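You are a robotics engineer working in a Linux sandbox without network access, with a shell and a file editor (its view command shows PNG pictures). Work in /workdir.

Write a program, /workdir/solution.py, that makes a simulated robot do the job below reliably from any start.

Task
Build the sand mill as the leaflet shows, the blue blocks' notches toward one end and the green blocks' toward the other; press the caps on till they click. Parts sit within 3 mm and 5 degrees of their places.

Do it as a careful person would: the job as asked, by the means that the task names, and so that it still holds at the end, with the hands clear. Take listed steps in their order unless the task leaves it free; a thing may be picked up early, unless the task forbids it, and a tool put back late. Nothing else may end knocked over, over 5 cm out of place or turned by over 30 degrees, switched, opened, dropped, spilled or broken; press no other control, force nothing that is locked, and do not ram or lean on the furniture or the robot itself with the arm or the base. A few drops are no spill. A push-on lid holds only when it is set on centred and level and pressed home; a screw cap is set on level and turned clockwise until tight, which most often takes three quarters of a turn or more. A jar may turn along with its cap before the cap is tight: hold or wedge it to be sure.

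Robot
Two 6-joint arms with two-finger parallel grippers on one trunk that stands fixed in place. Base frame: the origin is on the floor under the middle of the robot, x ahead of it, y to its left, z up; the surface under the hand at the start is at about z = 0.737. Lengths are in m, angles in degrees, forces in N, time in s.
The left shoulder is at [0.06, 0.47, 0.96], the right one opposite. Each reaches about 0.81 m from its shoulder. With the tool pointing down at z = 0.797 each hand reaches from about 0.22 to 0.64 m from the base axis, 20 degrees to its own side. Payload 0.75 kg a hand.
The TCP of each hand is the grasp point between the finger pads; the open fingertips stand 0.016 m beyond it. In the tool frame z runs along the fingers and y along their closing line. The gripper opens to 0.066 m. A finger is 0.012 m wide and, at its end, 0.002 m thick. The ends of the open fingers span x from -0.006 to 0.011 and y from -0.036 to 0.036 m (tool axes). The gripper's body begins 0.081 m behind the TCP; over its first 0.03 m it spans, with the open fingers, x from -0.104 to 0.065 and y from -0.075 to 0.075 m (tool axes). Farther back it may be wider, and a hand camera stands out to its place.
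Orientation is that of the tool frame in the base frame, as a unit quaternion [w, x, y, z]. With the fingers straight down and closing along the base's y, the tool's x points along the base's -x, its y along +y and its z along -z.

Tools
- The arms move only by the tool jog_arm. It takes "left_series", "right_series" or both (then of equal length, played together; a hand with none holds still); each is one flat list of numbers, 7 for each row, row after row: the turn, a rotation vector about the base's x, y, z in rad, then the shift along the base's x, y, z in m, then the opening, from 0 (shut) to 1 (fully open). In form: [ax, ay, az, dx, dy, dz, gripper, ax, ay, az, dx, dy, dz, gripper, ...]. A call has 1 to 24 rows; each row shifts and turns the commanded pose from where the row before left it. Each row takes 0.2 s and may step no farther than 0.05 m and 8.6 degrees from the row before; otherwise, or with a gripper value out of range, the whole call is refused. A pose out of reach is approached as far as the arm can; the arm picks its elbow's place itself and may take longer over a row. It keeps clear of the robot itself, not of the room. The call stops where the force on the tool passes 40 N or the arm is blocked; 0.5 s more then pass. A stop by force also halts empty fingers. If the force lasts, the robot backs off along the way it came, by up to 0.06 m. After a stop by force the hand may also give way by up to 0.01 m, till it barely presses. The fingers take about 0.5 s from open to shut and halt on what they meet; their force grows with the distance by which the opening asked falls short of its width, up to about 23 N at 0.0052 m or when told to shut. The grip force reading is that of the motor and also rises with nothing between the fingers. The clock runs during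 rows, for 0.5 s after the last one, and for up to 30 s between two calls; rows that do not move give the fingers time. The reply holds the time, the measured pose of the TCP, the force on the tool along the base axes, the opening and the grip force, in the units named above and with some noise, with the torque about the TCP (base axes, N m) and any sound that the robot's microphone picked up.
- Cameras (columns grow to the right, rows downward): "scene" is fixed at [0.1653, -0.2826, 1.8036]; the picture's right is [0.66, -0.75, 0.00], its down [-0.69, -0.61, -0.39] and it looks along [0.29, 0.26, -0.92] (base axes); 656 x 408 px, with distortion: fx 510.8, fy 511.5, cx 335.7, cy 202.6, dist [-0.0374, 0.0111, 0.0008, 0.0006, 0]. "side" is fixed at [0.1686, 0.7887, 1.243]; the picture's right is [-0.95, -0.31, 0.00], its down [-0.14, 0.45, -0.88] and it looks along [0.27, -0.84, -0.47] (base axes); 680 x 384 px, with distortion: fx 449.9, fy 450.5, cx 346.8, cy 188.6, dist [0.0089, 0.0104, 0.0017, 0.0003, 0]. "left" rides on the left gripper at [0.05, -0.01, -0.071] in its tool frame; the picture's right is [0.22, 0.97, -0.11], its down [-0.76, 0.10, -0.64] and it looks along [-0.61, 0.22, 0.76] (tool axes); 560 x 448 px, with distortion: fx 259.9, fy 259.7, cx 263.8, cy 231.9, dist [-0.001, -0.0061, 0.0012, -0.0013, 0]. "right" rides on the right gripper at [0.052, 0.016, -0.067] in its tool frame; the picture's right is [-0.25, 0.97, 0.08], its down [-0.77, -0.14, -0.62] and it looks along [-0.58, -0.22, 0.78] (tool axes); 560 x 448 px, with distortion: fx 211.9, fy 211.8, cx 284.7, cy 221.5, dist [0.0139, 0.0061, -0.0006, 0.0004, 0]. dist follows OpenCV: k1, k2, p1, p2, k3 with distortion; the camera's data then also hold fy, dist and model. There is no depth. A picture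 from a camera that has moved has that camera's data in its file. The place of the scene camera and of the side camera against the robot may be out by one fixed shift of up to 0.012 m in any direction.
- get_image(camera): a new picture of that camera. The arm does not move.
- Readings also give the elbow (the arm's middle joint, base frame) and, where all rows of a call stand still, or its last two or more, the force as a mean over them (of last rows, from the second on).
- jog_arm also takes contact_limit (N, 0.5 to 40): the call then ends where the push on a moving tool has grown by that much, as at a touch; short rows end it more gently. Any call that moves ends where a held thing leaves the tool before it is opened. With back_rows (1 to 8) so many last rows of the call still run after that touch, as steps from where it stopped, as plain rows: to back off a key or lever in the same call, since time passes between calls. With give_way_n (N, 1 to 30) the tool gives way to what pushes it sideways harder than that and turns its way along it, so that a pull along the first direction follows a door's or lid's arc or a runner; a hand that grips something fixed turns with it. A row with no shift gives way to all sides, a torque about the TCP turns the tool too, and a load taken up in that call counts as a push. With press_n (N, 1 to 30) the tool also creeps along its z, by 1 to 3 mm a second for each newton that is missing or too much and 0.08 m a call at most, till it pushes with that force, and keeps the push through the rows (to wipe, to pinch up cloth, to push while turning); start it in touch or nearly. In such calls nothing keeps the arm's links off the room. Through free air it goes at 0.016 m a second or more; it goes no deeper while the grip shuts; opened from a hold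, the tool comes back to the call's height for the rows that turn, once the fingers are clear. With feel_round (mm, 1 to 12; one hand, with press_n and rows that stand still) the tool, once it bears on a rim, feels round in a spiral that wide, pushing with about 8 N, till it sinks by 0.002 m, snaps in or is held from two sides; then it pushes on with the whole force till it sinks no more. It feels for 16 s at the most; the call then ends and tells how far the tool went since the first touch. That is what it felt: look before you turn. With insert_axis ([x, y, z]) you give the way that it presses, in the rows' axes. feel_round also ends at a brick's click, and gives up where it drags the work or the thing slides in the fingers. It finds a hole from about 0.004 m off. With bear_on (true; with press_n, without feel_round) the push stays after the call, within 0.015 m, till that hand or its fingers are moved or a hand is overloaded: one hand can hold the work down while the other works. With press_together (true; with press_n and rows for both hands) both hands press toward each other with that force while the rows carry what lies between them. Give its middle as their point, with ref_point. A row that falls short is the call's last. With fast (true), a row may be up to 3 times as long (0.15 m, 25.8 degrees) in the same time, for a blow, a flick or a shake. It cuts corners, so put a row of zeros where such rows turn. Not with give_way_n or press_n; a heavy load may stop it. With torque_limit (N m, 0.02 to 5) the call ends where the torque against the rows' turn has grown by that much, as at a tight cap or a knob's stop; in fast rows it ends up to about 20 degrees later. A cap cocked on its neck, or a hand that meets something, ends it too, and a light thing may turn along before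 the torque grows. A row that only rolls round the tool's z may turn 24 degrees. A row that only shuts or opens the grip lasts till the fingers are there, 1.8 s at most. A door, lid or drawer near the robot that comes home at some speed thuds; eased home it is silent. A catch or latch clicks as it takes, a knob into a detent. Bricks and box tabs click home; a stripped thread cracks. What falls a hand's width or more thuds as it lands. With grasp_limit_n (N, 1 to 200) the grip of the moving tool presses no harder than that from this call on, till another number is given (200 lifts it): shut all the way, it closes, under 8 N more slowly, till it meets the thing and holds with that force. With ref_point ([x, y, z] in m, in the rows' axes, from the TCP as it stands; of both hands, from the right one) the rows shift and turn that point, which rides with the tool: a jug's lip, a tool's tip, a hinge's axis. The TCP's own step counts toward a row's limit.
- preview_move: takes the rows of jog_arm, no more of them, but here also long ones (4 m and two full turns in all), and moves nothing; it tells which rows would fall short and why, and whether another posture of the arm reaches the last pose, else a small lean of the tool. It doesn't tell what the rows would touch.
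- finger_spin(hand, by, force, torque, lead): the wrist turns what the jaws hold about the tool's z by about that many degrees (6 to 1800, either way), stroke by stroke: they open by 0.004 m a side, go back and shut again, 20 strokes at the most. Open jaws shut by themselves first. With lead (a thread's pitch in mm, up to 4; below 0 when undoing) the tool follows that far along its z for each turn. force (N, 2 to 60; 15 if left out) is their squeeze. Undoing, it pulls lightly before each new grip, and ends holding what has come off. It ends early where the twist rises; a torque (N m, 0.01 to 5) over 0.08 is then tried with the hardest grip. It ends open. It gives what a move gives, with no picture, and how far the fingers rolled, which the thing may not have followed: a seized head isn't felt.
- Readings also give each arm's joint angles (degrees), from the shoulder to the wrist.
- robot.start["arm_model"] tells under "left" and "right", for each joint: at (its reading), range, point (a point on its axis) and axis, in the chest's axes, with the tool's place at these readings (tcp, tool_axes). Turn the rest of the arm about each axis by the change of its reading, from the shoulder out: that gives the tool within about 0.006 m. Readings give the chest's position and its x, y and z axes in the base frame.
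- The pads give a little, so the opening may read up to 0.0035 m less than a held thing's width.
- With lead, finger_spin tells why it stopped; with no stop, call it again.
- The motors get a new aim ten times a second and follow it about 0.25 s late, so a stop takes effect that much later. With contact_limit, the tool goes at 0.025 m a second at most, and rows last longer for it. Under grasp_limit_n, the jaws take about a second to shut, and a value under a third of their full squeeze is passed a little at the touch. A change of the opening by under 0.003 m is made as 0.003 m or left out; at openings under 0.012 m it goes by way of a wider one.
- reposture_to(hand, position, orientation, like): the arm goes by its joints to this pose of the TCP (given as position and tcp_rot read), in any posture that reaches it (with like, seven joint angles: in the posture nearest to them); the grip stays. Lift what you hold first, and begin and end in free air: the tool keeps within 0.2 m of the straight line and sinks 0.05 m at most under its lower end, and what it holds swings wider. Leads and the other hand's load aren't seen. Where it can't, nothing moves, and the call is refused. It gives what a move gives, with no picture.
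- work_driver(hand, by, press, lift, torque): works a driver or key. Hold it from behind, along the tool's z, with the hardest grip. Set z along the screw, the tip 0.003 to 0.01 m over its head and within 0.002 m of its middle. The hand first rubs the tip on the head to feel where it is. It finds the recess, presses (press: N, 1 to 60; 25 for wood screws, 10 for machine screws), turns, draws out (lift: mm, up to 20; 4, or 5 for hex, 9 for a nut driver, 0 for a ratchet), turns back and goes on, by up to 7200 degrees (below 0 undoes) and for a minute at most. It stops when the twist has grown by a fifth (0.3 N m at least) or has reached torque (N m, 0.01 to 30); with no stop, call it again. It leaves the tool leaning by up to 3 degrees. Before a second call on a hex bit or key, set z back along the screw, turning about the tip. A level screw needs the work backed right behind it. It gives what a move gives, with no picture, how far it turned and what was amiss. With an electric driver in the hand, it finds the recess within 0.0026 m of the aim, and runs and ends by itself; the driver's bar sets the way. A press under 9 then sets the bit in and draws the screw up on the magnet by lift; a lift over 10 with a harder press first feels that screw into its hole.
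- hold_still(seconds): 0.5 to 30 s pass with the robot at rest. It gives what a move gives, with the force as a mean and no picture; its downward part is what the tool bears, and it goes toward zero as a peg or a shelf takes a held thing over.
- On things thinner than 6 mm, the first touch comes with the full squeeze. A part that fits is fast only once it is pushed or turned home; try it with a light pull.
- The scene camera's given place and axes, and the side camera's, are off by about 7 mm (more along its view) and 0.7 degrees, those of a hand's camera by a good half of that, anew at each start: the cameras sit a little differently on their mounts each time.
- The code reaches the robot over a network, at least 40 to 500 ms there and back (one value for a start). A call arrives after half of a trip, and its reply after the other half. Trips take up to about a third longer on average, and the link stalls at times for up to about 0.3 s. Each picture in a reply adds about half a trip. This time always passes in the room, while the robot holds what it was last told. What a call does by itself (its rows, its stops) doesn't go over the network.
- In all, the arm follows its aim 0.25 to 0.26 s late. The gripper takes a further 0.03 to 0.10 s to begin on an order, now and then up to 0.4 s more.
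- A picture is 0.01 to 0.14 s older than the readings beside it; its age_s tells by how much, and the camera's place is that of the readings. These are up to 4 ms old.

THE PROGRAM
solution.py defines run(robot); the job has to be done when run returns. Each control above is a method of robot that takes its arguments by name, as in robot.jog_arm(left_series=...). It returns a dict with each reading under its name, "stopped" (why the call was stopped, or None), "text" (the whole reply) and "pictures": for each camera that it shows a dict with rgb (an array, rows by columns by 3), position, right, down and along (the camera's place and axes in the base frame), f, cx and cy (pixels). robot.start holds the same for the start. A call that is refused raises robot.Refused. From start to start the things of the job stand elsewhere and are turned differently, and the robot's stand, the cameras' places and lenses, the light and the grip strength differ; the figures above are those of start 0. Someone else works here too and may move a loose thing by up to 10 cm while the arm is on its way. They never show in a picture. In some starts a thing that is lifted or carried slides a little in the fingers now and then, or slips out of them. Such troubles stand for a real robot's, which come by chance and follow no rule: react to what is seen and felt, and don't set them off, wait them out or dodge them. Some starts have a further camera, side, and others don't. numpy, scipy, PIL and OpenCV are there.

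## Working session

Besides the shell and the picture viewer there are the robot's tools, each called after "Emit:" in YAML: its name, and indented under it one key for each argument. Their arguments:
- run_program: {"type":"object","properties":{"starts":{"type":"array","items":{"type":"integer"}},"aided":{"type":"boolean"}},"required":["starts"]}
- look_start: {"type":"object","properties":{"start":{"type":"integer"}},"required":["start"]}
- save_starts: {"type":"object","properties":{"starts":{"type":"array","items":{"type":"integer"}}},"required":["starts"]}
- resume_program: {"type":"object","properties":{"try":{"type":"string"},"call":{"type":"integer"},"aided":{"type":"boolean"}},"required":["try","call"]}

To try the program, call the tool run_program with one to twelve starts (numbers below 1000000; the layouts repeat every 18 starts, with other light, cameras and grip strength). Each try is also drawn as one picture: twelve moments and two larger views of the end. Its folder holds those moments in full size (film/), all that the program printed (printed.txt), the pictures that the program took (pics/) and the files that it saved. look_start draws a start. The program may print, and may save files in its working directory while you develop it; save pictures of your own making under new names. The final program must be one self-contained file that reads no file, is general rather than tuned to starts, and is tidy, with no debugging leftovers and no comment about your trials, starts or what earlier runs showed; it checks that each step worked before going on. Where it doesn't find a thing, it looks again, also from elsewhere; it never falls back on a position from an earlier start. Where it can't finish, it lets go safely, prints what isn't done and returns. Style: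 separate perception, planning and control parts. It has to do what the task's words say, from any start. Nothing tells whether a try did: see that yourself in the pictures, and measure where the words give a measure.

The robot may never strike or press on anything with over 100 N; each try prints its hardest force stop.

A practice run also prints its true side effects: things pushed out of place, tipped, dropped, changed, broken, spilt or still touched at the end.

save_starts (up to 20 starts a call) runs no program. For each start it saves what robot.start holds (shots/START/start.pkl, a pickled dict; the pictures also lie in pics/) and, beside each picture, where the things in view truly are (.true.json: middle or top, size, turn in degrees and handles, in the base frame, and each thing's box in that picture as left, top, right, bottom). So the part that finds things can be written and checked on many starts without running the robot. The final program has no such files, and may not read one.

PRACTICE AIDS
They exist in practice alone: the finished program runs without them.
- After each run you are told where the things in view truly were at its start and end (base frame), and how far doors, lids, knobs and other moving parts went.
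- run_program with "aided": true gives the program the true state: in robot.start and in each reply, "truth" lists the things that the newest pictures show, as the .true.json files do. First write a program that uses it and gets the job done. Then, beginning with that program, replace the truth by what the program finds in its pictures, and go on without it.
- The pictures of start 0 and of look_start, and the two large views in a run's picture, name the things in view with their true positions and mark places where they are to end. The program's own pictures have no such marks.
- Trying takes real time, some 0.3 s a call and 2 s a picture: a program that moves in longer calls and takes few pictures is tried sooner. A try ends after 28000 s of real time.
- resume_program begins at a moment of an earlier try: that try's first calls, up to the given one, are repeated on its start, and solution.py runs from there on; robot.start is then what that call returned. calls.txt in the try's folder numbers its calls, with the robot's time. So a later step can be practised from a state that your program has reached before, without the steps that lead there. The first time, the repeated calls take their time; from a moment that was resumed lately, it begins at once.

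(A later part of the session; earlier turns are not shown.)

```bash
cd /workdir && cat src/50_planning* src/55_planner*
```

```text
# =====================================================================================
# Planning: free paths
# =====================================================================================

TIGHT, ROOMY, FREE = 2.5 * MM, 16 * MM, 28 * MM


def clearances(bodies, obstacles):
    """For bodies with stacks of poses, the least gap at each pose. Fingertips may come closer than the rest."""
    least = np.full(len(bodies[0].frame), Shape.RANGE)
    for body in bodies:
        reach = norm(body.shape.high - body.shape.low) * body.scale / 2 + FREE
        middles, tips = body.middle, (body.shape in FINGERS) * (body.shape.skin[:, 2] > -15 * MM)
        skin = body.place(body.shape.skin)
        for obstacle in obstacles:
            near = obstacle.rough_distance(middles) < reach
            if near.any():
                gaps = obstacle.distance(skin[near])
                least[near] = np.minimum(least[near], (gaps + tips * np.minimum(2.5 * gaps, 9 * MM)).min(1))
    return least


def folds(arm, angles):
    """For each posture, whether the hand would come too near its own arm."""
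    frames = arm.frames(angles)
    corners = np.vstack([solid.corners for solid in PALM.solids[:-1]])
    return np.minimum(*(shape.distance(carry(inverse(frames[link]) @ frames[-1], corners)).min(-1)
                        for shape, link in ((UPPER_ARM, 1), (FOREARM, 2)))) < 12 * MM


def strain(angles):
    """How awkward postures are to work in; infinite where they leave no room to correct."""
    _, shoulder, elbow, roll, bend, spin = np.moveaxis(angles / DEG, -1, 0)
    excess = np.array([(55 - elbow) / 27, (40 - bend) / 26, (bend - 102) / 18, (abs(roll) - 85) / 80,
                       (abs(spin) - 143) / 22, (shoulder - 50) / 19.3]).clip(0)
    return np.where(np.all(excess < 1, 0), 5 * np.sum(excess ** 2, 0), np.inf)


def surroundings(world, *without):
    return [world.table] + [part for part in world.parts if part not in without]


def line(arm, tool, offset, spacing=15 * MM):
    """Joint angles along a straight shift of the tool."""
    return arm.solve(shifted(tool, np.linspace(0, offset, int(norm(offset) / spacing) + 2)))


def passable(arm, path):
    """A path as far as the arm can follow it."""
    return path[np.logical_and.accumulate(np.isfinite(path).all(1) & ~folds(arm, np.nan_to_num(path)))]


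def plan_path(world, arm, goal):
    """Waypoints that take an arm and its load to a posture, clear of everything; None if there are none."""
    obstacles = surroundings(world, arm.load) + world.other(arm).bodies()
    ends = np.array([arm.angles, goal])

    def gaps(angles):
        load = [arm.load.at(arm.tool(angles) @ arm.hold)] if arm.load else []
        return clearances(arm.bodies(angles) + load, obstacles)

    def spans(route):
        tools = arm.tool(np.array(route))
        return norm(np.diff(tools[:, :3, 3], axis=0)) + 0.08 * norm(np.diff(route, axis=0))

    def clear(route, wanted):
        marks = np.append(0, np.cumsum(spans(route)))
        for spacing in (80 * MM, 12 * MM):
            along = np.linspace(0, marks[-1], int(marks[-1] / spacing) + 3)
            angles = np.column_stack([np.interp(along, marks, joint) for joint in np.transpose(route)])
            near_ends = np.minimum(end_gaps[0] + 0.2 * along, end_gaps[1] + 0.2 * along[::-1]) - 4 * MM
            if np.any(gaps(angles) < np.minimum(wanted, near_ends)) or folds(arm, angles[1:]).any():
                return False
        return True

    end_gaps = gaps(ends)
    raised = [[[]] + [[angles] for height in (0.04, 0.1, 0.17, 0.25)
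                      for angles in (arm.solve(shifted(arm.tool(end), height * UP)), end - (0, 2 * height, 0, 0, 0, 0))
                      if np.isfinite(angles).all()] for end in ends]
    vias = [first + last for first in raised[0] for last in raised[1]]
    vias += [first + [arm.park] + last for first in raised[0][::2] for last in raised[1][::2]]
    scatter = np.random.default_rng(0).normal((0, -15, 0, 0, 0, 0), (20, 20, 20, 20, 20, 30), (60, 2, 6)) * DEG
    vias += [list((ends + each).clip(JOINT_LOW + 0.15, JOINT_HIGH - 0.15)) for each in scatter]
    routes = sorted(([ends[0], *via, goal] for via in vias), key=lambda route: spans(route).sum())
    return next((route[1:] for wanted in (FREE, ROOMY) for route in routes if clear(route, wanted)), None)


def way_out(arm, tool, opening, obstacles, least=TIGHT):
    """The straight way on which the open hand best leaves a place, and its smallest gaps summed up as a cost."""
    back = -tool[:3, 2]
    best, cheapest = None, np.inf
    for direction in (back, unit(back + UP), UP, unit(back * (1, 1, 0.3)))[:1 if back[2] > 0.98 else 4]:
        path = passable(arm, line(arm, tool, 180 * MM * direction))
        if len(path) < 4:
            continue
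        gaps = clearances(arm.bodies(path[:6], opening), obstacles)
        if gaps.min() >= least and gaps[3:].max() < FREE and len(path) > 6:
            gaps = np.append(gaps, clearances(arm.bodies(path[6:], opening), obstacles))
        end = 3 + np.minimum(gaps[3:], FREE).argmax()
        cost = 0.2 * crowding(gaps[1:end + 1].clip(TIGHT)).sum() + 3 * max(0.0, 1 - gaps[end] / FREE)
        if gaps[:end + 1].min() >= least and gaps[end] >= ROOMY and cost < cheapest - 0.1:
            best, cheapest = path[:end + 1], cost
        if cheapest < 0.6:
            break
    return best, cheapest


# =====================================================================================
# Planning: how to hold a part
# =====================================================================================

LIFT = 35 * MM


class Holds:
    """The ways to take a part from, or leave it at, any of some poses, by a straight rise or descent.

    Costs are indexed by pose, arm, grasp and symmetry; each is checked in full only when it matters.
    """

    def __init__(self, world, part, frames, rise, taking, grasps=None):
        self.world, self.part, self.frames, self.rise = world, part, np.array(frames), rise
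        self.grasps = grasps = grasps or part.kind.grasps
        self.openings = np.array([grasp.opening(world.scale) for grasp in grasps])
        grips = np.array([grasp.tool(world.scale, taking) for grasp in grasps])
        self.tools = self.frames[:, None, None] @ (part.kind.symmetries @ grips[:, None])
        self.reach = np.stack([reach_costs(arm, self.tools, rise, world.table) for arm in world.arms], 1)
        self.reach += np.array([[grasp.cost / 2] for grasp in grasps])
        self.costs = self.reach + (1.0 if len(frames) > 1 else 0.3)
        for hand, arm in enumerate(world.arms * (len(frames) == 1)):
            grasp, symmetry = np.nonzero(np.isfinite(self.reach[0, hand]))
            gaps = clearances(arm.hand(self.tools[0, grasp, symmetry], self.openings[grasp]), surroundings(world, part))
            self.costs[0, hand, grasp, symmetry] += 1.3 * crowding(gaps)
        self.least = self.costs.min(-1)
        self.ways = {}

    def best(self, *index):
        return (*index, self.costs[index].argmin())

    def checked(self, *index):
        """Whether the best symmetry for a pose, arm and grasp has been checked; if not, it is now."""
        choice = self.best(*index)
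        if choice in self.ways:
            return True
        self.ways[choice], cost = self._check(*choice)
        self.costs[choice] = self.reach[choice] + cost
        self.least[index] = self.costs[index].min()
        return False

    def _check(self, place, hand, grasp, symmetry):
        arm, tool, opening = self.world.arms[hand], self.tools[place, grasp, symmetry], self.openings[grasp]
        others = surroundings(self.world, self.part)
        everything = others if self.grasps[grasp].snug else others + [self.part.at(self.frames[place])]
        column = line(arm, tool, self.rise * UP, 20 * MM)
        if not np.isfinite(strain(column)).all() or folds(arm, column).any():
            return None, np.inf
        if clearances(arm.bodies(column[:1], opening), everything)[0] < TIGHT:
            return None, np.inf
        gap = clearances(arm.bodies(column, opening), others).min()
        way, cost = way_out(arm, tool, opening, everything) if gap >= TIGHT else (None, np.inf)
        return way, cost + crowding(gap)


def crowding(gap):
    return np.where(gap < TIGHT, np.inf, (12 * MM / np.maximum(gap, TIGHT)) ** 2)


def reach_costs(arm, tools, rise, table):
    """How awkward it is for an arm to take these tool poses over the table and to rise from them."""
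    costs = np.full(tools.shape[:-2], np.inf)
    wrists = tools[..., :3, 3] - JOINT_LINKS[5, 2] * tools[..., :3, 2]
    likely = (tools[..., 2, 2] < -0.25) & (norm(wrists - arm.shoulder[:3, 3]) < 0.62)
    costs[likely] = np.maximum(*(strain(arm.solve(shifted(tools[likely], height * UP))) for height in (0, rise)))
    low = np.isfinite(costs) & (tools[..., 2, 2] > -0.9)
    costs[low] += np.where(table.distance(carry(tools[low], PALM.corners)).min(1) > 8 * MM, 0.0, np.inf)
    return costs


class Transfer:
    """An arm takes a part with a grasp and sets it down at a place, which may be a seat."""

    def __init__(self, start, end, place, hand, grasp, cost):
        self.world, self.part, self.choice = start.world, start.part, (hand, grasp)
        self.arm, self.grasp = self.world.arms[hand], self.part.kind.grasps[grasp]
        taking = start.best(0, hand, grasp)
        self.symmetry = self.part.kind.symmetries[taking[-1]]
        self.way_in, self.lift = start.ways[taking][::-1], start.rise
        self.cost, self.seat = cost, None
        self._aim(end, end.best(place, hand, grasp))

    def _aim(self, end, leaving):
        self.place, self.rise = end.frames[leaving[0]], end.rise
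        self.end_symmetry = self.part.kind.symmetries[leaving[-1]]

    @property
    def goal(self):
        return (self.world.seat_frame(self.seat) if self.seat else self.place) @ self.end_symmetry

    def redirect(self, frames, place_costs, rise):
        """Choose among these places anew, for the part as it now sits in the fingers. False if none will do."""
        end = Holds(self.world, self.part, frames, rise, False, [self.grasp.as_held(self.arm.hold, self.world.scale)])
        hand = self.choice[0]
        while np.isfinite(end.least[:, hand]).any():
            place = np.argmin(end.least[:, hand, 0] + place_costs)
            if end.checked(place, hand, 0):
                self._aim(end, end.best(place, hand, 0))
                return True
        return False


def cheapest_chain(legs, grasp_costs=0.0, place_costs=0.0, patience=600):
    """The first transfer of the cheapest way along legs, each a pair of Holds; many poses may be offered for one stop."""
    def at(holds, place):
        return place if len(holds.frames) > 1 else 0

    def options(place):
        return [sum(holds.least[at(holds, place)] for holds in leg) + extra for leg, extra in zip(legs, (grasp_costs, 0.0))]

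    totals = np.array([sum(costs.min() for costs in options(place)) for place in range(len(legs[0][1].frames))])
    for _ in range(patience if len(totals) else 0):
        place = np.argmin(totals + place_costs)
        if not np.isfinite(totals[place]):
            break
        picks = [np.unravel_index(costs.argmin(), costs.shape) for costs in options(place)]
        links = sorted(((holds, pick) for leg, pick in zip(legs, picks) for holds in leg), key=lambda link: len(link[0].frames))
        if all(holds.checked(at(holds, place), *pick) for holds, pick in links):
            return Transfer(*legs[0], place, *picks[0], (totals + place_costs)[place])
        totals[place] = sum(costs.min() for costs in options(place))
    return None


def in_the_way(world, part):
    """Whether a loose part takes up room that the mill needs."""
    return Body(TOWER, world.base.frame, world.size).distance(part.place(part.shape.skin)).min() < 4 * MM


def where_it_lies(world, part):
    rise = LIFT + 30 * MM * (part.kind in WHEELS)
    if in_the_way(world, part):
        rise = world.base.place(TOWER.corners)[:, 2].max() + 15 * MM - part.place(part.shape.corners)[:, 2].min()
    return Holds(world, part, [part.frame], max(rise, LIFT), taking=True)


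def clearings(world, part, stance, keep_clear=()):
    """Poses on the table in which a part would have room, and what speaks against each."""
    spots = np.mgrid[0.25:0.62:0.04, -0.50:0.51:0.04].reshape(2, -1).T
    frames = np.concatenate([world.standing(part.kind, stance, yaw, spots) for yaw in part.kind.yaws(stance, 20)])
    frames = frames[world.table.from_edge(part.at(frames).place(part.shape.outline)).min(1) > 30 * MM]
    gaps = clearances([part.at(frames)], [*surroundings(world, part)[1:], world.work_space(), *keep_clear])
    frames = frames[gaps > FREE]
    return frames, 4 * norm(frames[:, :3, 3] - part.frame[:3, 3]) + 40 * (Shape.RANGE - gaps[gaps > FREE])


def table_stances(kind):
    return range(kind in WHEELS, len(kind.stances))


def plan_fitting(world, seat, parts, grasp_costs=0.0, regrasp_cost=5.0):
    """The next transfer of one of the parts toward a seat: straight there, or first to where it can be taken better."""
    ends = [(where_it_lies(world, part), Holds(world, part, [world.seat_frame(seat)], seat.rise * world.scale, taking=False))
            for part in parts]
    found = [transfer for leg in ends if (transfer := cheapest_chain([leg], grasp_costs))]
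    for transfer in found:
        transfer.seat = seat
    if not any(transfer.cost < regrasp_cost + 5 or seat.kind not in BLOCKS for transfer in found):
        for start, end in ends:
            frames, costs = clearings(world, start.part, table_stances(seat.kind)[0])
            leave, take = (Holds(world, start.part, frames, LIFT, taking) for taking in (False, True))
            found.append(cheapest_chain([(start, leave), (take, end)], grasp_costs, costs + regrasp_cost))
    return min(filter(None, found), key=lambda transfer: transfer.cost, default=None)


def plan_clearing(world, part, keep_clear=(), grasp_costs=0.0):
    """A transfer to a free and handy place: upright, or else so that the next can bring the part nearer to that."""
    kind, start = part.kind, where_it_lies(world, part)
    for stance in table_stances(kind):
        frames, costs = clearings(world, part, stance, keep_clear)
        costs += 20 * abs(norm(frames[:, :2, 3] - world.nearer_arm(part).shoulder[:2, 3]) - 0.33)
        legs = [(start, Holds(world, part, frames, LIFT, taking=False))]
        onward = [grasp for grasp in kind.grasps
                  if any((rest @ grasp.tool(1.0))[2, 2] < -0.3 for rest in kind.stances[table_stances(kind)[0]:stance])]
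        if onward:
            legs.append((Holds(world, part, frames, LIFT, True, onward),))
        if transfer := cheapest_chain(legs, grasp_costs, costs):
            return transfer
    return None


# =====================================================================================
# Planning: where to build
# =====================================================================================

def building_costs(world, sites):
    """How awkward the whole build would be with the base at each of these poses."""
    costs = np.zeros(len(sites))
    for index, seat in enumerate(LEAFLET):
        kind, arm = seat.kind, world.nearer_arm(*world.of_kind(seat.kind))
        mill = [world.base.at(pose())] + [Body(each.kind.shape, each.pose(world.scale), world.size) for each in LEAFLET[:index]]
        grips, openings, prices = map(np.array, zip(*((grasp.tool(world.scale), grasp.opening(world.scale), grasp.cost)
                                                      for grasp in kind.grasps)))
        tools = seat.pose(world.scale) @ kind.symmetries[::3 if kind is CAP else 1] @ grips[:, None]
        grasp, symmetry = np.nonzero(tools[..., 2, 2] < -0.25)
        tools = tools[grasp, symmetry]
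        prices = prices[grasp] + crowding(clearances(arm.hand(tools, openings[grasp]), mill))
        least = np.full(len(sites), prices.min() + 10).clip(0, 40)
        for choice in np.argsort(prices)[:60]:
            hopeful = (least > prices[choice]) & (costs < costs.min() + 20)
            reach = reach_costs(arm, sites[hopeful] @ tools[choice], seat.rise * world.scale, world.table)
            least[hopeful] = np.minimum(least[hopeful], prices[choice] + reach)
        costs += least
    return costs


def slide(start, end, count=12):
    return twisted(start, np.linspace(0, twist_between(start, end), count))


def plan_site(world):
    """Where the base had best stand, and the loose parts that are in its way there."""
    base = world.base
    spots = np.mgrid[0.27:0.53:0.025, -0.25:0.08:0.025].reshape(2, -1).T
    sites = np.concatenate([world.standing(BASE, 0, heading(base.frame) + yaw * DEG, spots) for yaw in range(-90, 90, 15)])
    fixed = [part for part in world.parts if part.kind in WHEELS + (WHEEL_REST,)]
    loose = [part for part in world.parts if part is not base and part not in fixed]
    sites = sites[world.table.from_edge(base.at(sites).place(base.shape.outline)).min(1) > 25 * MM]
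    sites = np.concatenate([[base.frame], sites[clearances([base.at(sites)], fixed) > FREE]])
    moves = twist_between(base.frame, sites)
    costs = building_costs(world, sites) + 6 * norm(moves[:, 3:]) + 0.5 * norm(moves[:, :3])
    best, least = (base.frame, []), costs[0] - 3
    for index in np.argsort(costs):
        if costs[index] >= least:
            break
        swept = [base.at(slide(base.frame, sites[index]))]
        gaps = {part: clearances(swept, [part]) for part in fixed + loose}
        in_way = [part for part, gap in gaps.items() if gap.min() < min(14 * MM, gap[0] - 2 * MM) or gap[-1] < 20 * MM]
        if costs[index] + 2 * len(in_way) < least and not set(in_way) & set(fixed):
            best, least = (sites[index], in_way), costs[index] + 2 * len(in_way)
    return best


def plan_drag(world, site, grasp_costs):
    """A transfer that slides the base by one of its posts to a site, or as far toward it as one grip can."""
    base = world.base
    for share in (1.0, 0.6, 0.3):
        goal = twisted(base.frame, share * twist_between(base.frame, site))
        leg = [Holds(world, base, [frame], 0.0, taking=False) for frame in (base.frame, goal)]
        for holds in leg:
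            holds.costs[..., 1:] = np.inf
            holds.least = holds.costs.min(-1)
        tools = slide(base.frame, goal)[:, None] @ np.array([grasp.tool(world.scale) for grasp in BASE.grasps])
        paths = np.array([arm.solve(tools) for arm in world.arms])
        smooth = abs(np.diff(paths, axis=1)).max((1, 3)) < 25 * DEG
        transfer = cheapest_chain([leg], np.where(smooth, strain(paths).max(1) + grasp_costs, np.inf))
        if transfer:
            return transfer
    return None


# =====================================================================================
# Planning: where to look from
# =====================================================================================

def plan_viewpoint(world, arm, focus, points, screens, elevation, distance=0.19, other_eyes=(), keep_clear=()):
    """A posture from which a hand's camera sees points around a focus, past some screens and unlike other eyes."""
    grid = np.meshgrid(distance + np.array([-0.02, 0.03, 0.09, 0.17]), np.arange(10, 80, 15) * DEG,
                       np.arange(0, 360, 15) * DEG, np.arange(0, 360, 30) * DEG)
    far, high, around, roll = (values.ravel() for values in grid)
    sights = np.column_stack([np.cos(high) * np.cos(around), np.cos(high) * np.sin(around), np.sin(high)])
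    postures = arm.solve(arm.aim_camera(focus + far[:, None] * sights, focus, roll))
    costs = (strain(postures) + ((far - distance) / 0.09) ** 2 + ((high / DEG - elevation) / 25) ** 2
             + 0.3 * np.nan_to_num(norm(postures - arm.angles)) + sum(3 * (sights @ unit(eye - focus)) ** 4 for eye in other_eyes))
    lens, best, least = copy.copy(arm.lens), None, np.inf
    for index in np.argsort(costs)[:600]:
        if costs[index] >= least - 0.5:
            break
        angles = postures[index][None]
        lens.frame = arm.tool(angles[0]) @ arm.mount
        rays = points - lens.frame[:3, 3]
        seen = lens.shows(lens.project(points)) & (trace(screens, lens.frame[:3, 3], unit(rays))[0] > norm(rays))
        cost = costs[index] + 6 * (1 - seen.mean())
        if cost < least and not folds(arm, angles[0]):
            if clearances(arm.bodies(angles, FULL_OPENING), [*surroundings(world), *screens, *keep_clear])[0] > FREE + 8 * MM:
                best, least = angles[0], cost
    return best


# =====================================================================================
# Planning: what to do next
# =====================================================================================

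class Planner:
    """Chooses each transfer from the scene as it is now."""

    def __init__(self, world):
        self.world = world
        self.siting_steps = 8
        self.doubts = {kind: np.zeros((2, len(kind.grasps))) for kind in KINDS}    # for each hand and grasp

    def note_failure(self, transfer):
        self.doubts[transfer.part.kind][transfer.choice] += 1.5

    def _clearing(self, part, keep_clear=()):
        return plan_clearing(self.world, part, keep_clear, self.doubts[part.kind])

    def _siting(self):
        """A step toward having the base where both arms can work on it."""
        world = self.world
        site, in_way = plan_site(world)
        if in_way:
            return self._clearing(in_way[0], [world.work_space(frame) for frame in slide(world.base.frame, site, 4)])
        return None if site is world.base.frame else plan_drag(world, site, self.doubts[BASE])

    def _options(self, seat):
        world = self.world
        if self.siting_steps:
            transfer = self._siting()
            self.siting_steps = self.siting_steps - 1 if transfer else 0
            yield transfer
        movable = [part for part in world.loose() if part.kind.grasps]
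        parts = [world.seated(seat)] if world.seated(seat) else [part for part in movable if part.kind is seat.kind]
        yield from (self._clearing(part) for part in movable if in_the_way(world, part) and [part] != parts)
        yield plan_fitting(world, seat, parts, self.doubts[seat.kind])
        for part in (part for part in parts if not part.seat):
            yield self._clearing(part, [part])
            for other in movable:
                if other is not part and part.distance(other.place(other.shape.skin)).min() < 45 * MM:
                    yield self._clearing(other, [world.work_space(world.standing(BASE, 0, heading(part.frame), part.middle))])

    def next_transfer(self, seat):
        return next(filter(None, self._options(seat)), None)
```

```bash
cd /workdir && cat src/60_control* src/70_crew*
```

```text
# =====================================================================================
# Control: driving soft joints that sag and stick
# =====================================================================================

class Setback(Exception):
    """A step didn't work out; the scene has to be looked at again."""


class Drive:
    """Moves one arm so that its readings follow given joint angles."""

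    SAG = np.array([0.0, 0.17, 0.11, 0.6, 0.35, 0.0]) * DEG            # per N m
    PLAY = np.array([0.2, 0.27, 0.38, 0.12, 0.08, 0.2]) * DEG          # by which a joint trails its aim
    PLAY_UNDER_LOAD = np.array([0.0, 0.05, 0.0, 0.0, 0.0, 0.0]) * DEG  # per N m

    def __init__(self, robot, arm):
        self.robot, self.arm = robot, arm
        self.command = None
        self.opening = FULL_OPENING
        self.trims = np.zeros((2, 6))    # learnt additions to the aim, going back and going forth
        self.gripped = None              # the opening at which the fingers met what they hold
        self.clicks = 0

    def _aims(self, path, leans, loads=0.0):
        """The poses to command, with each joint leaning from -1 to 1 against its friction and bearing a further load."""
        torques = weight_torques(link_frames(self.arm.shoulder, path)) + loads
        play = self.PLAY + self.PLAY_UNDER_LOAD * abs(torques)
        trims = self.trims.mean(0) + leans * np.diff(self.trims, axis=0) / 2
        return link_frames(self.arm.shoulder, path - self.SAG * torques + leans * play + trims)[-1]

    def _take_command(self):
        """Rows are relative, so the commanded pose has to be set outright once."""
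        self.command = self._aims(self.arm.angles[None], 0)[0]
        self.arm.read(self.robot.reposture_to(
            hand=self.arm.name, position=self.command[:3, 3].tolist(),
            orientation=np.roll(Rotation.from_matrix(self.command[:3, :3]).as_quat(), 1).tolist()))

    def _send(self, aims):
        for first in range(0, len(aims), 24):
            poses = np.concatenate([[self.command], aims[first:first + 24]])
            rows = np.column_stack([twist_between(poses[:-1], poses[1:]).round(7),
                                    np.full(len(poses) - 1, self.opening / FULL_OPENING)])
            try:
                reply = self.robot.jog_arm(**{self.arm.name + "_series": rows.ravel().tolist()})
            except self.robot.Refused as refusal:
                self.command = None
                raise Setback(f"a move was refused: {refusal}") from refusal
            read = self.arm.read(reply)
            trouble = reply["stopped"] or ("out of reach" if "out of reach" in reply["text"] else "")
            self.command = read if trouble else poses[-1]
            self.clicks += bool(re.search(r"heard.*(snap|click)", reply["text"]))
            if self.gripped is not None and ("left the tool" in trouble or self.arm.opening < self.gripped / 2 - 0.3 * MM):
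                self.gripped, trouble = None, "the part slipped out of the fingers"
            if trouble:
                raise Setback(f"{self.arm.name} arm: {trouble}")

    def follow(self, waypoints, step=40 * MM, learn=0.0):
        """Go through joint angles, the tool by at most a step in each row."""
        if self.command is None:
            self._take_command()
        path = [self.arm.angles]
        for waypoint in waypoints:
            tools = self.arm.tool(np.linspace(path[-1], waypoint, 9))
            twists = 8 * twist_between(tools[:-1], tools[1:])
            rows = max(norm(twists[:, 3:]).max() / step, norm(twists[:, :3]).max() / min(5.5 * DEG, 8 * step),
                       abs(waypoint - path[-1]).max() / (8 * DEG))
            path.extend(np.linspace(path[-1], waypoint, int(rows) + 2)[1:])
        leans = [np.zeros(6)]
        for change in np.diff(path, axis=0):
            leans.append((leans[-1] + change / (0.05 * DEG)).clip(-1, 1))
        leans[0] = leans[1]
        aims = self._aims(np.array(path), np.array(leans))
        self._send(np.concatenate([aims, aims[-1:]]) if step > 10 * MM else aims)
        shares = np.array([1 - leans[-1], 1 + leans[-1]]) / 2
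        self.trims += learn * (0.25 + 0.75 * shares) * (path[-1] - self.arm.angles).clip(-0.5 * DEG, 0.5 * DEG)

    def settle(self, target, point, tolerances, tries=10):
        """Nudge the tool till its turn, and its shift at a point, are within tolerances of a pose."""
        for _ in range(tries):
            miss = miss_at(self.arm.tool(), target, point) / tolerances
            if norm(miss) < 1:
                return True
            effects = jacobian(self.arm.frames(self.arm.angles), point) / tolerances[:, None]
            self.follow([self.arm.angles + fewest_joints(effects, miss)], 5 * MM, learn=0.35)
        return False

    def bear_down(self, angles, point, forces):
        """From a posture in which the tool rests on a point, push straight down with one force after the other."""
        loads = np.outer(forces, UP @ jacobian(self.arm.frames(angles), point)[3:])
        self._send(self._aims(np.tile(angles, (len(forces), 1)), (-loads * self.SAG / self.PLAY).clip(-1, 1), loads))

    def grip(self, opening):
        self.opening, self.gripped = opening, None
        self._send(np.array([self.command] * 3))


def miss_at(frame, target, point):
    """The twist that takes a frame to its target, with the shift as it is at a point near the target."""
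    twist = twist_between(frame, target)
    twist[3:] += np.cross(twist[:3], point - target[:3, 3])
    return twist


def fewest_joints(effects, miss):
    """Joint steps that undo a miss. No heavy joint moves without need, since each move scatters."""
    best, least = None, np.inf
    for heavy in itertools.product((0, 1), repeat=3):
        moved = effects * (heavy + (1, 1, 1))
        step = np.linalg.solve(moved.T @ moved + np.eye(6) / (3 * DEG) ** 2, moved.T @ miss)
        left = np.sum((miss - moved @ step) ** 2) + np.sum((moved * 0.1 * DEG) ** 2)
        if left < least:
            best, least = step, left
    return best


# =====================================================================================
# Control: getting about and looking around
# =====================================================================================

LOOKOUTS = np.array([
    # a hand camera's x and y, those of what it looks at, its roll; y counts toward the arm's own side
    (0.27, 0.20, 0.50, 0.02, -35), (0.36, 0.22, 0.42, 0.00, 0), (0.45, 0.26, 0.36, 0.04, 35),
    (0.38, 0.41, 0.34, -0.02, -120), (0.33, 0.44, 0.38, 0.22, 0), (0.25, 0.53, 0.38, 0.57, 80),
    (0.23, 0.53, 0.58, 0.42, 90)])


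class Crew:
    """Both arms and all cameras."""

    def __init__(self, robot):
        self.robot, self.world = robot, World(robot.start)
        self.drives = {arm: Drive(robot, arm) for arm in self.world.arms}

    def look(self, *cameras):
        self.world.carry_loads()
        return [self.world.view(name, self.robot.get_image(camera=name)["pictures"][name]) for name in cameras]

    def go(self, arm, posture):
        arm.slack = np.zeros(6)
        self.world.carry_loads()
        path = plan_path(self.world, arm, posture)
        if path is None:
            raise Setback(f"no free path for the {arm.name} arm")
        self.drives[arm].follow(path, (28 if arm.load else 40) * MM, learn=0.2)

    def park(self, *arms):
        for arm in arms:
            if abs(arm.angles - arm.park).max() > 3 * DEG:
                self.go(arm, arm.park)

    def glide(self, arm, tool, step=15 * MM):
        """Take the tool straight to a pose."""
        twist = twist_between(arm.tool(), tool)
        path = arm.solve(slide(arm.tool(), tool, int(1.05 * norm(twist[3:]) / step) + 2)[1:])
        if not np.isfinite(path).all():
            raise Setback(f"the {arm.name} arm can't go straight there")
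        self.drives[arm].follow(path, step, learn=0.2)

    def tour(self, arm, height=1.1):
        """Go from lookout to lookout, high over the table, halting at each."""
        for x, y, ahead, aside, roll in LOOKOUTS * (1, arm.side, 1, arm.side, arm.side):
            posture = arm.solve(arm.aim_camera(np.array([x, y, height]), np.array([ahead, aside, 0.76]), roll * DEG))
            if np.isfinite(posture).all():
                path = plan_path(self.world, arm, posture) if self.world.table else [posture]
                if path:
                    self.drives[arm].follow(path, learn=0.2)
                    yield self.look(arm.name)[0]

    def check_mount(self, arm):
        shots = []
        for share in (1 / 3, 2 / 3, 1):
            self.drives[arm].grip(share * FULL_OPENING)
            shots.append((self.robot.get_image(camera=arm.name)["pictures"][arm.name], arm.opening))
        return calibrate_mount(arm, shots)

    def survey(self):
        """Calibrate the arms and the cameras, and find the parts."""
        world = self.world
        for arm, drive in self.drives.items():
            drive.follow([arm.angles - (0, 8 * DEG, 0, 0, 0, 0), arm.park])
        views = self.look(*world.fixed_cameras)
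        for height in (1.1, 1.07, 1.14):
            for arm, drive in self.drives.items():
                tour, mounted = [], False
                for view in self.tour(arm, height):
                    tour.append(view)
                    mounted = mounted or (len(tour) > 4 and self.check_mount(arm))
                drive.follow([arm.park])
                for view in tour:
                    view.frame, view.clear = arm.tool(view.angles) @ arm.mount, arm.lens.clear
                views += tour
            if world.register(views):
                world.calibrate(views)
                for kind in KINDS:
                    world.discover(kind, views)
                world.calibrate(views)
                world.fixed_cameras = {name: view.frame for name, view in zip(world.fixed_cameras, views)}
                world.table = TableMap(world.level.values[0])
                world.table.update(views, world.parts)
                world.last_seen = dict.fromkeys(world.missing())
                return
        raise Setback("the mill's base wasn't found")

    def observe(self, cameras, parts, landmarks=(), **options):
        """Bring the poses of some parts up to date; all of them but the landmarks have to be in sight."""
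        views = self.look(*cameras)
        matches = self.world.track(views, [*parts, *landmarks], **options)
        for part in parts:
            if matches[part] < 0.3:
                raise Setback(f"the {part.kind.name} isn't where it was")
        return views

    def inspect(self, spot, radius, distance, count):
        """So many views of the surroundings of a spot, from different sides."""
        world, views = self.world, []
        points = spot + radius * spins(2, 8)[:, :3, 0]
        for arm in sorted(world.arms, key=lambda arm: norm(arm.shoulder[:3, 3] - spot)):
            while len(views) < count:
                posture = plan_viewpoint(world, arm, spot, points, world.parts + world.other(arm).bodies(), 58, distance,
                                         [view.frame[:3, 3] for view in views], [Body(ROOM, pose(None, spot), Numbers(radius / ROOM.high[0]))])
                if posture is None or plan_path(world, arm, posture) is None:
                    break
                self.go(arm, posture)
                views += self.look(arm.name)
            self.park(arm)
        return views

    def find(self, kind):
        """Look for a missing part: where it was last, where its colour shows, and all over the table."""
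        world = self.world
        hints = [frame for frame in [world.last_seen.pop(kind, None)] if frame is not None]
        radius = norm(kind.shape.high - kind.shape.low) / 3
        self.park(*world.arms)
        views = self.look(*world.fixed_cameras)
        for frame in hints:
            views += self.inspect(frame[:3, 3], 60 * MM, 0.26, 1)
        if kind is world.next_seat().kind:
            hints.append(world.seat_frame(world.next_seat()))
        for height in (1.1, 1.06, 1.14):
            for spot in world.likely_spots(kind, views) + [frame[:3, 3] for frame in hints]:
                near = self.inspect(spot, radius, 0.14 + 1.5 * radius, 2)
                if world.rediscover(kind, views + near, hints):
                    world.table.update(views + near, world.parts)
                    return True
            views = self.look(*world.fixed_cameras)
            for arm in world.arms:
                views += self.tour(arm, height)
                self.park(arm)
        return False

    def refresh(self):
        """See whether things are still where they were, and look for those that aren't."""
        world = self.world
        world.audit(self.look(*world.fixed_cameras))
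        needed = world.next_seat().kind
        if needed in world.missing() and all(part.seat and part.fast for part in world.of_kind(needed)):
            world.last_seen.setdefault(needed)
        for kind in KINDS:
            while kind in world.last_seen:
                if self.find(kind) and kind in world.missing():
                    world.last_seen[kind] = None
        for arm in world.arms:
            arm.slack = np.zeros(6)
```

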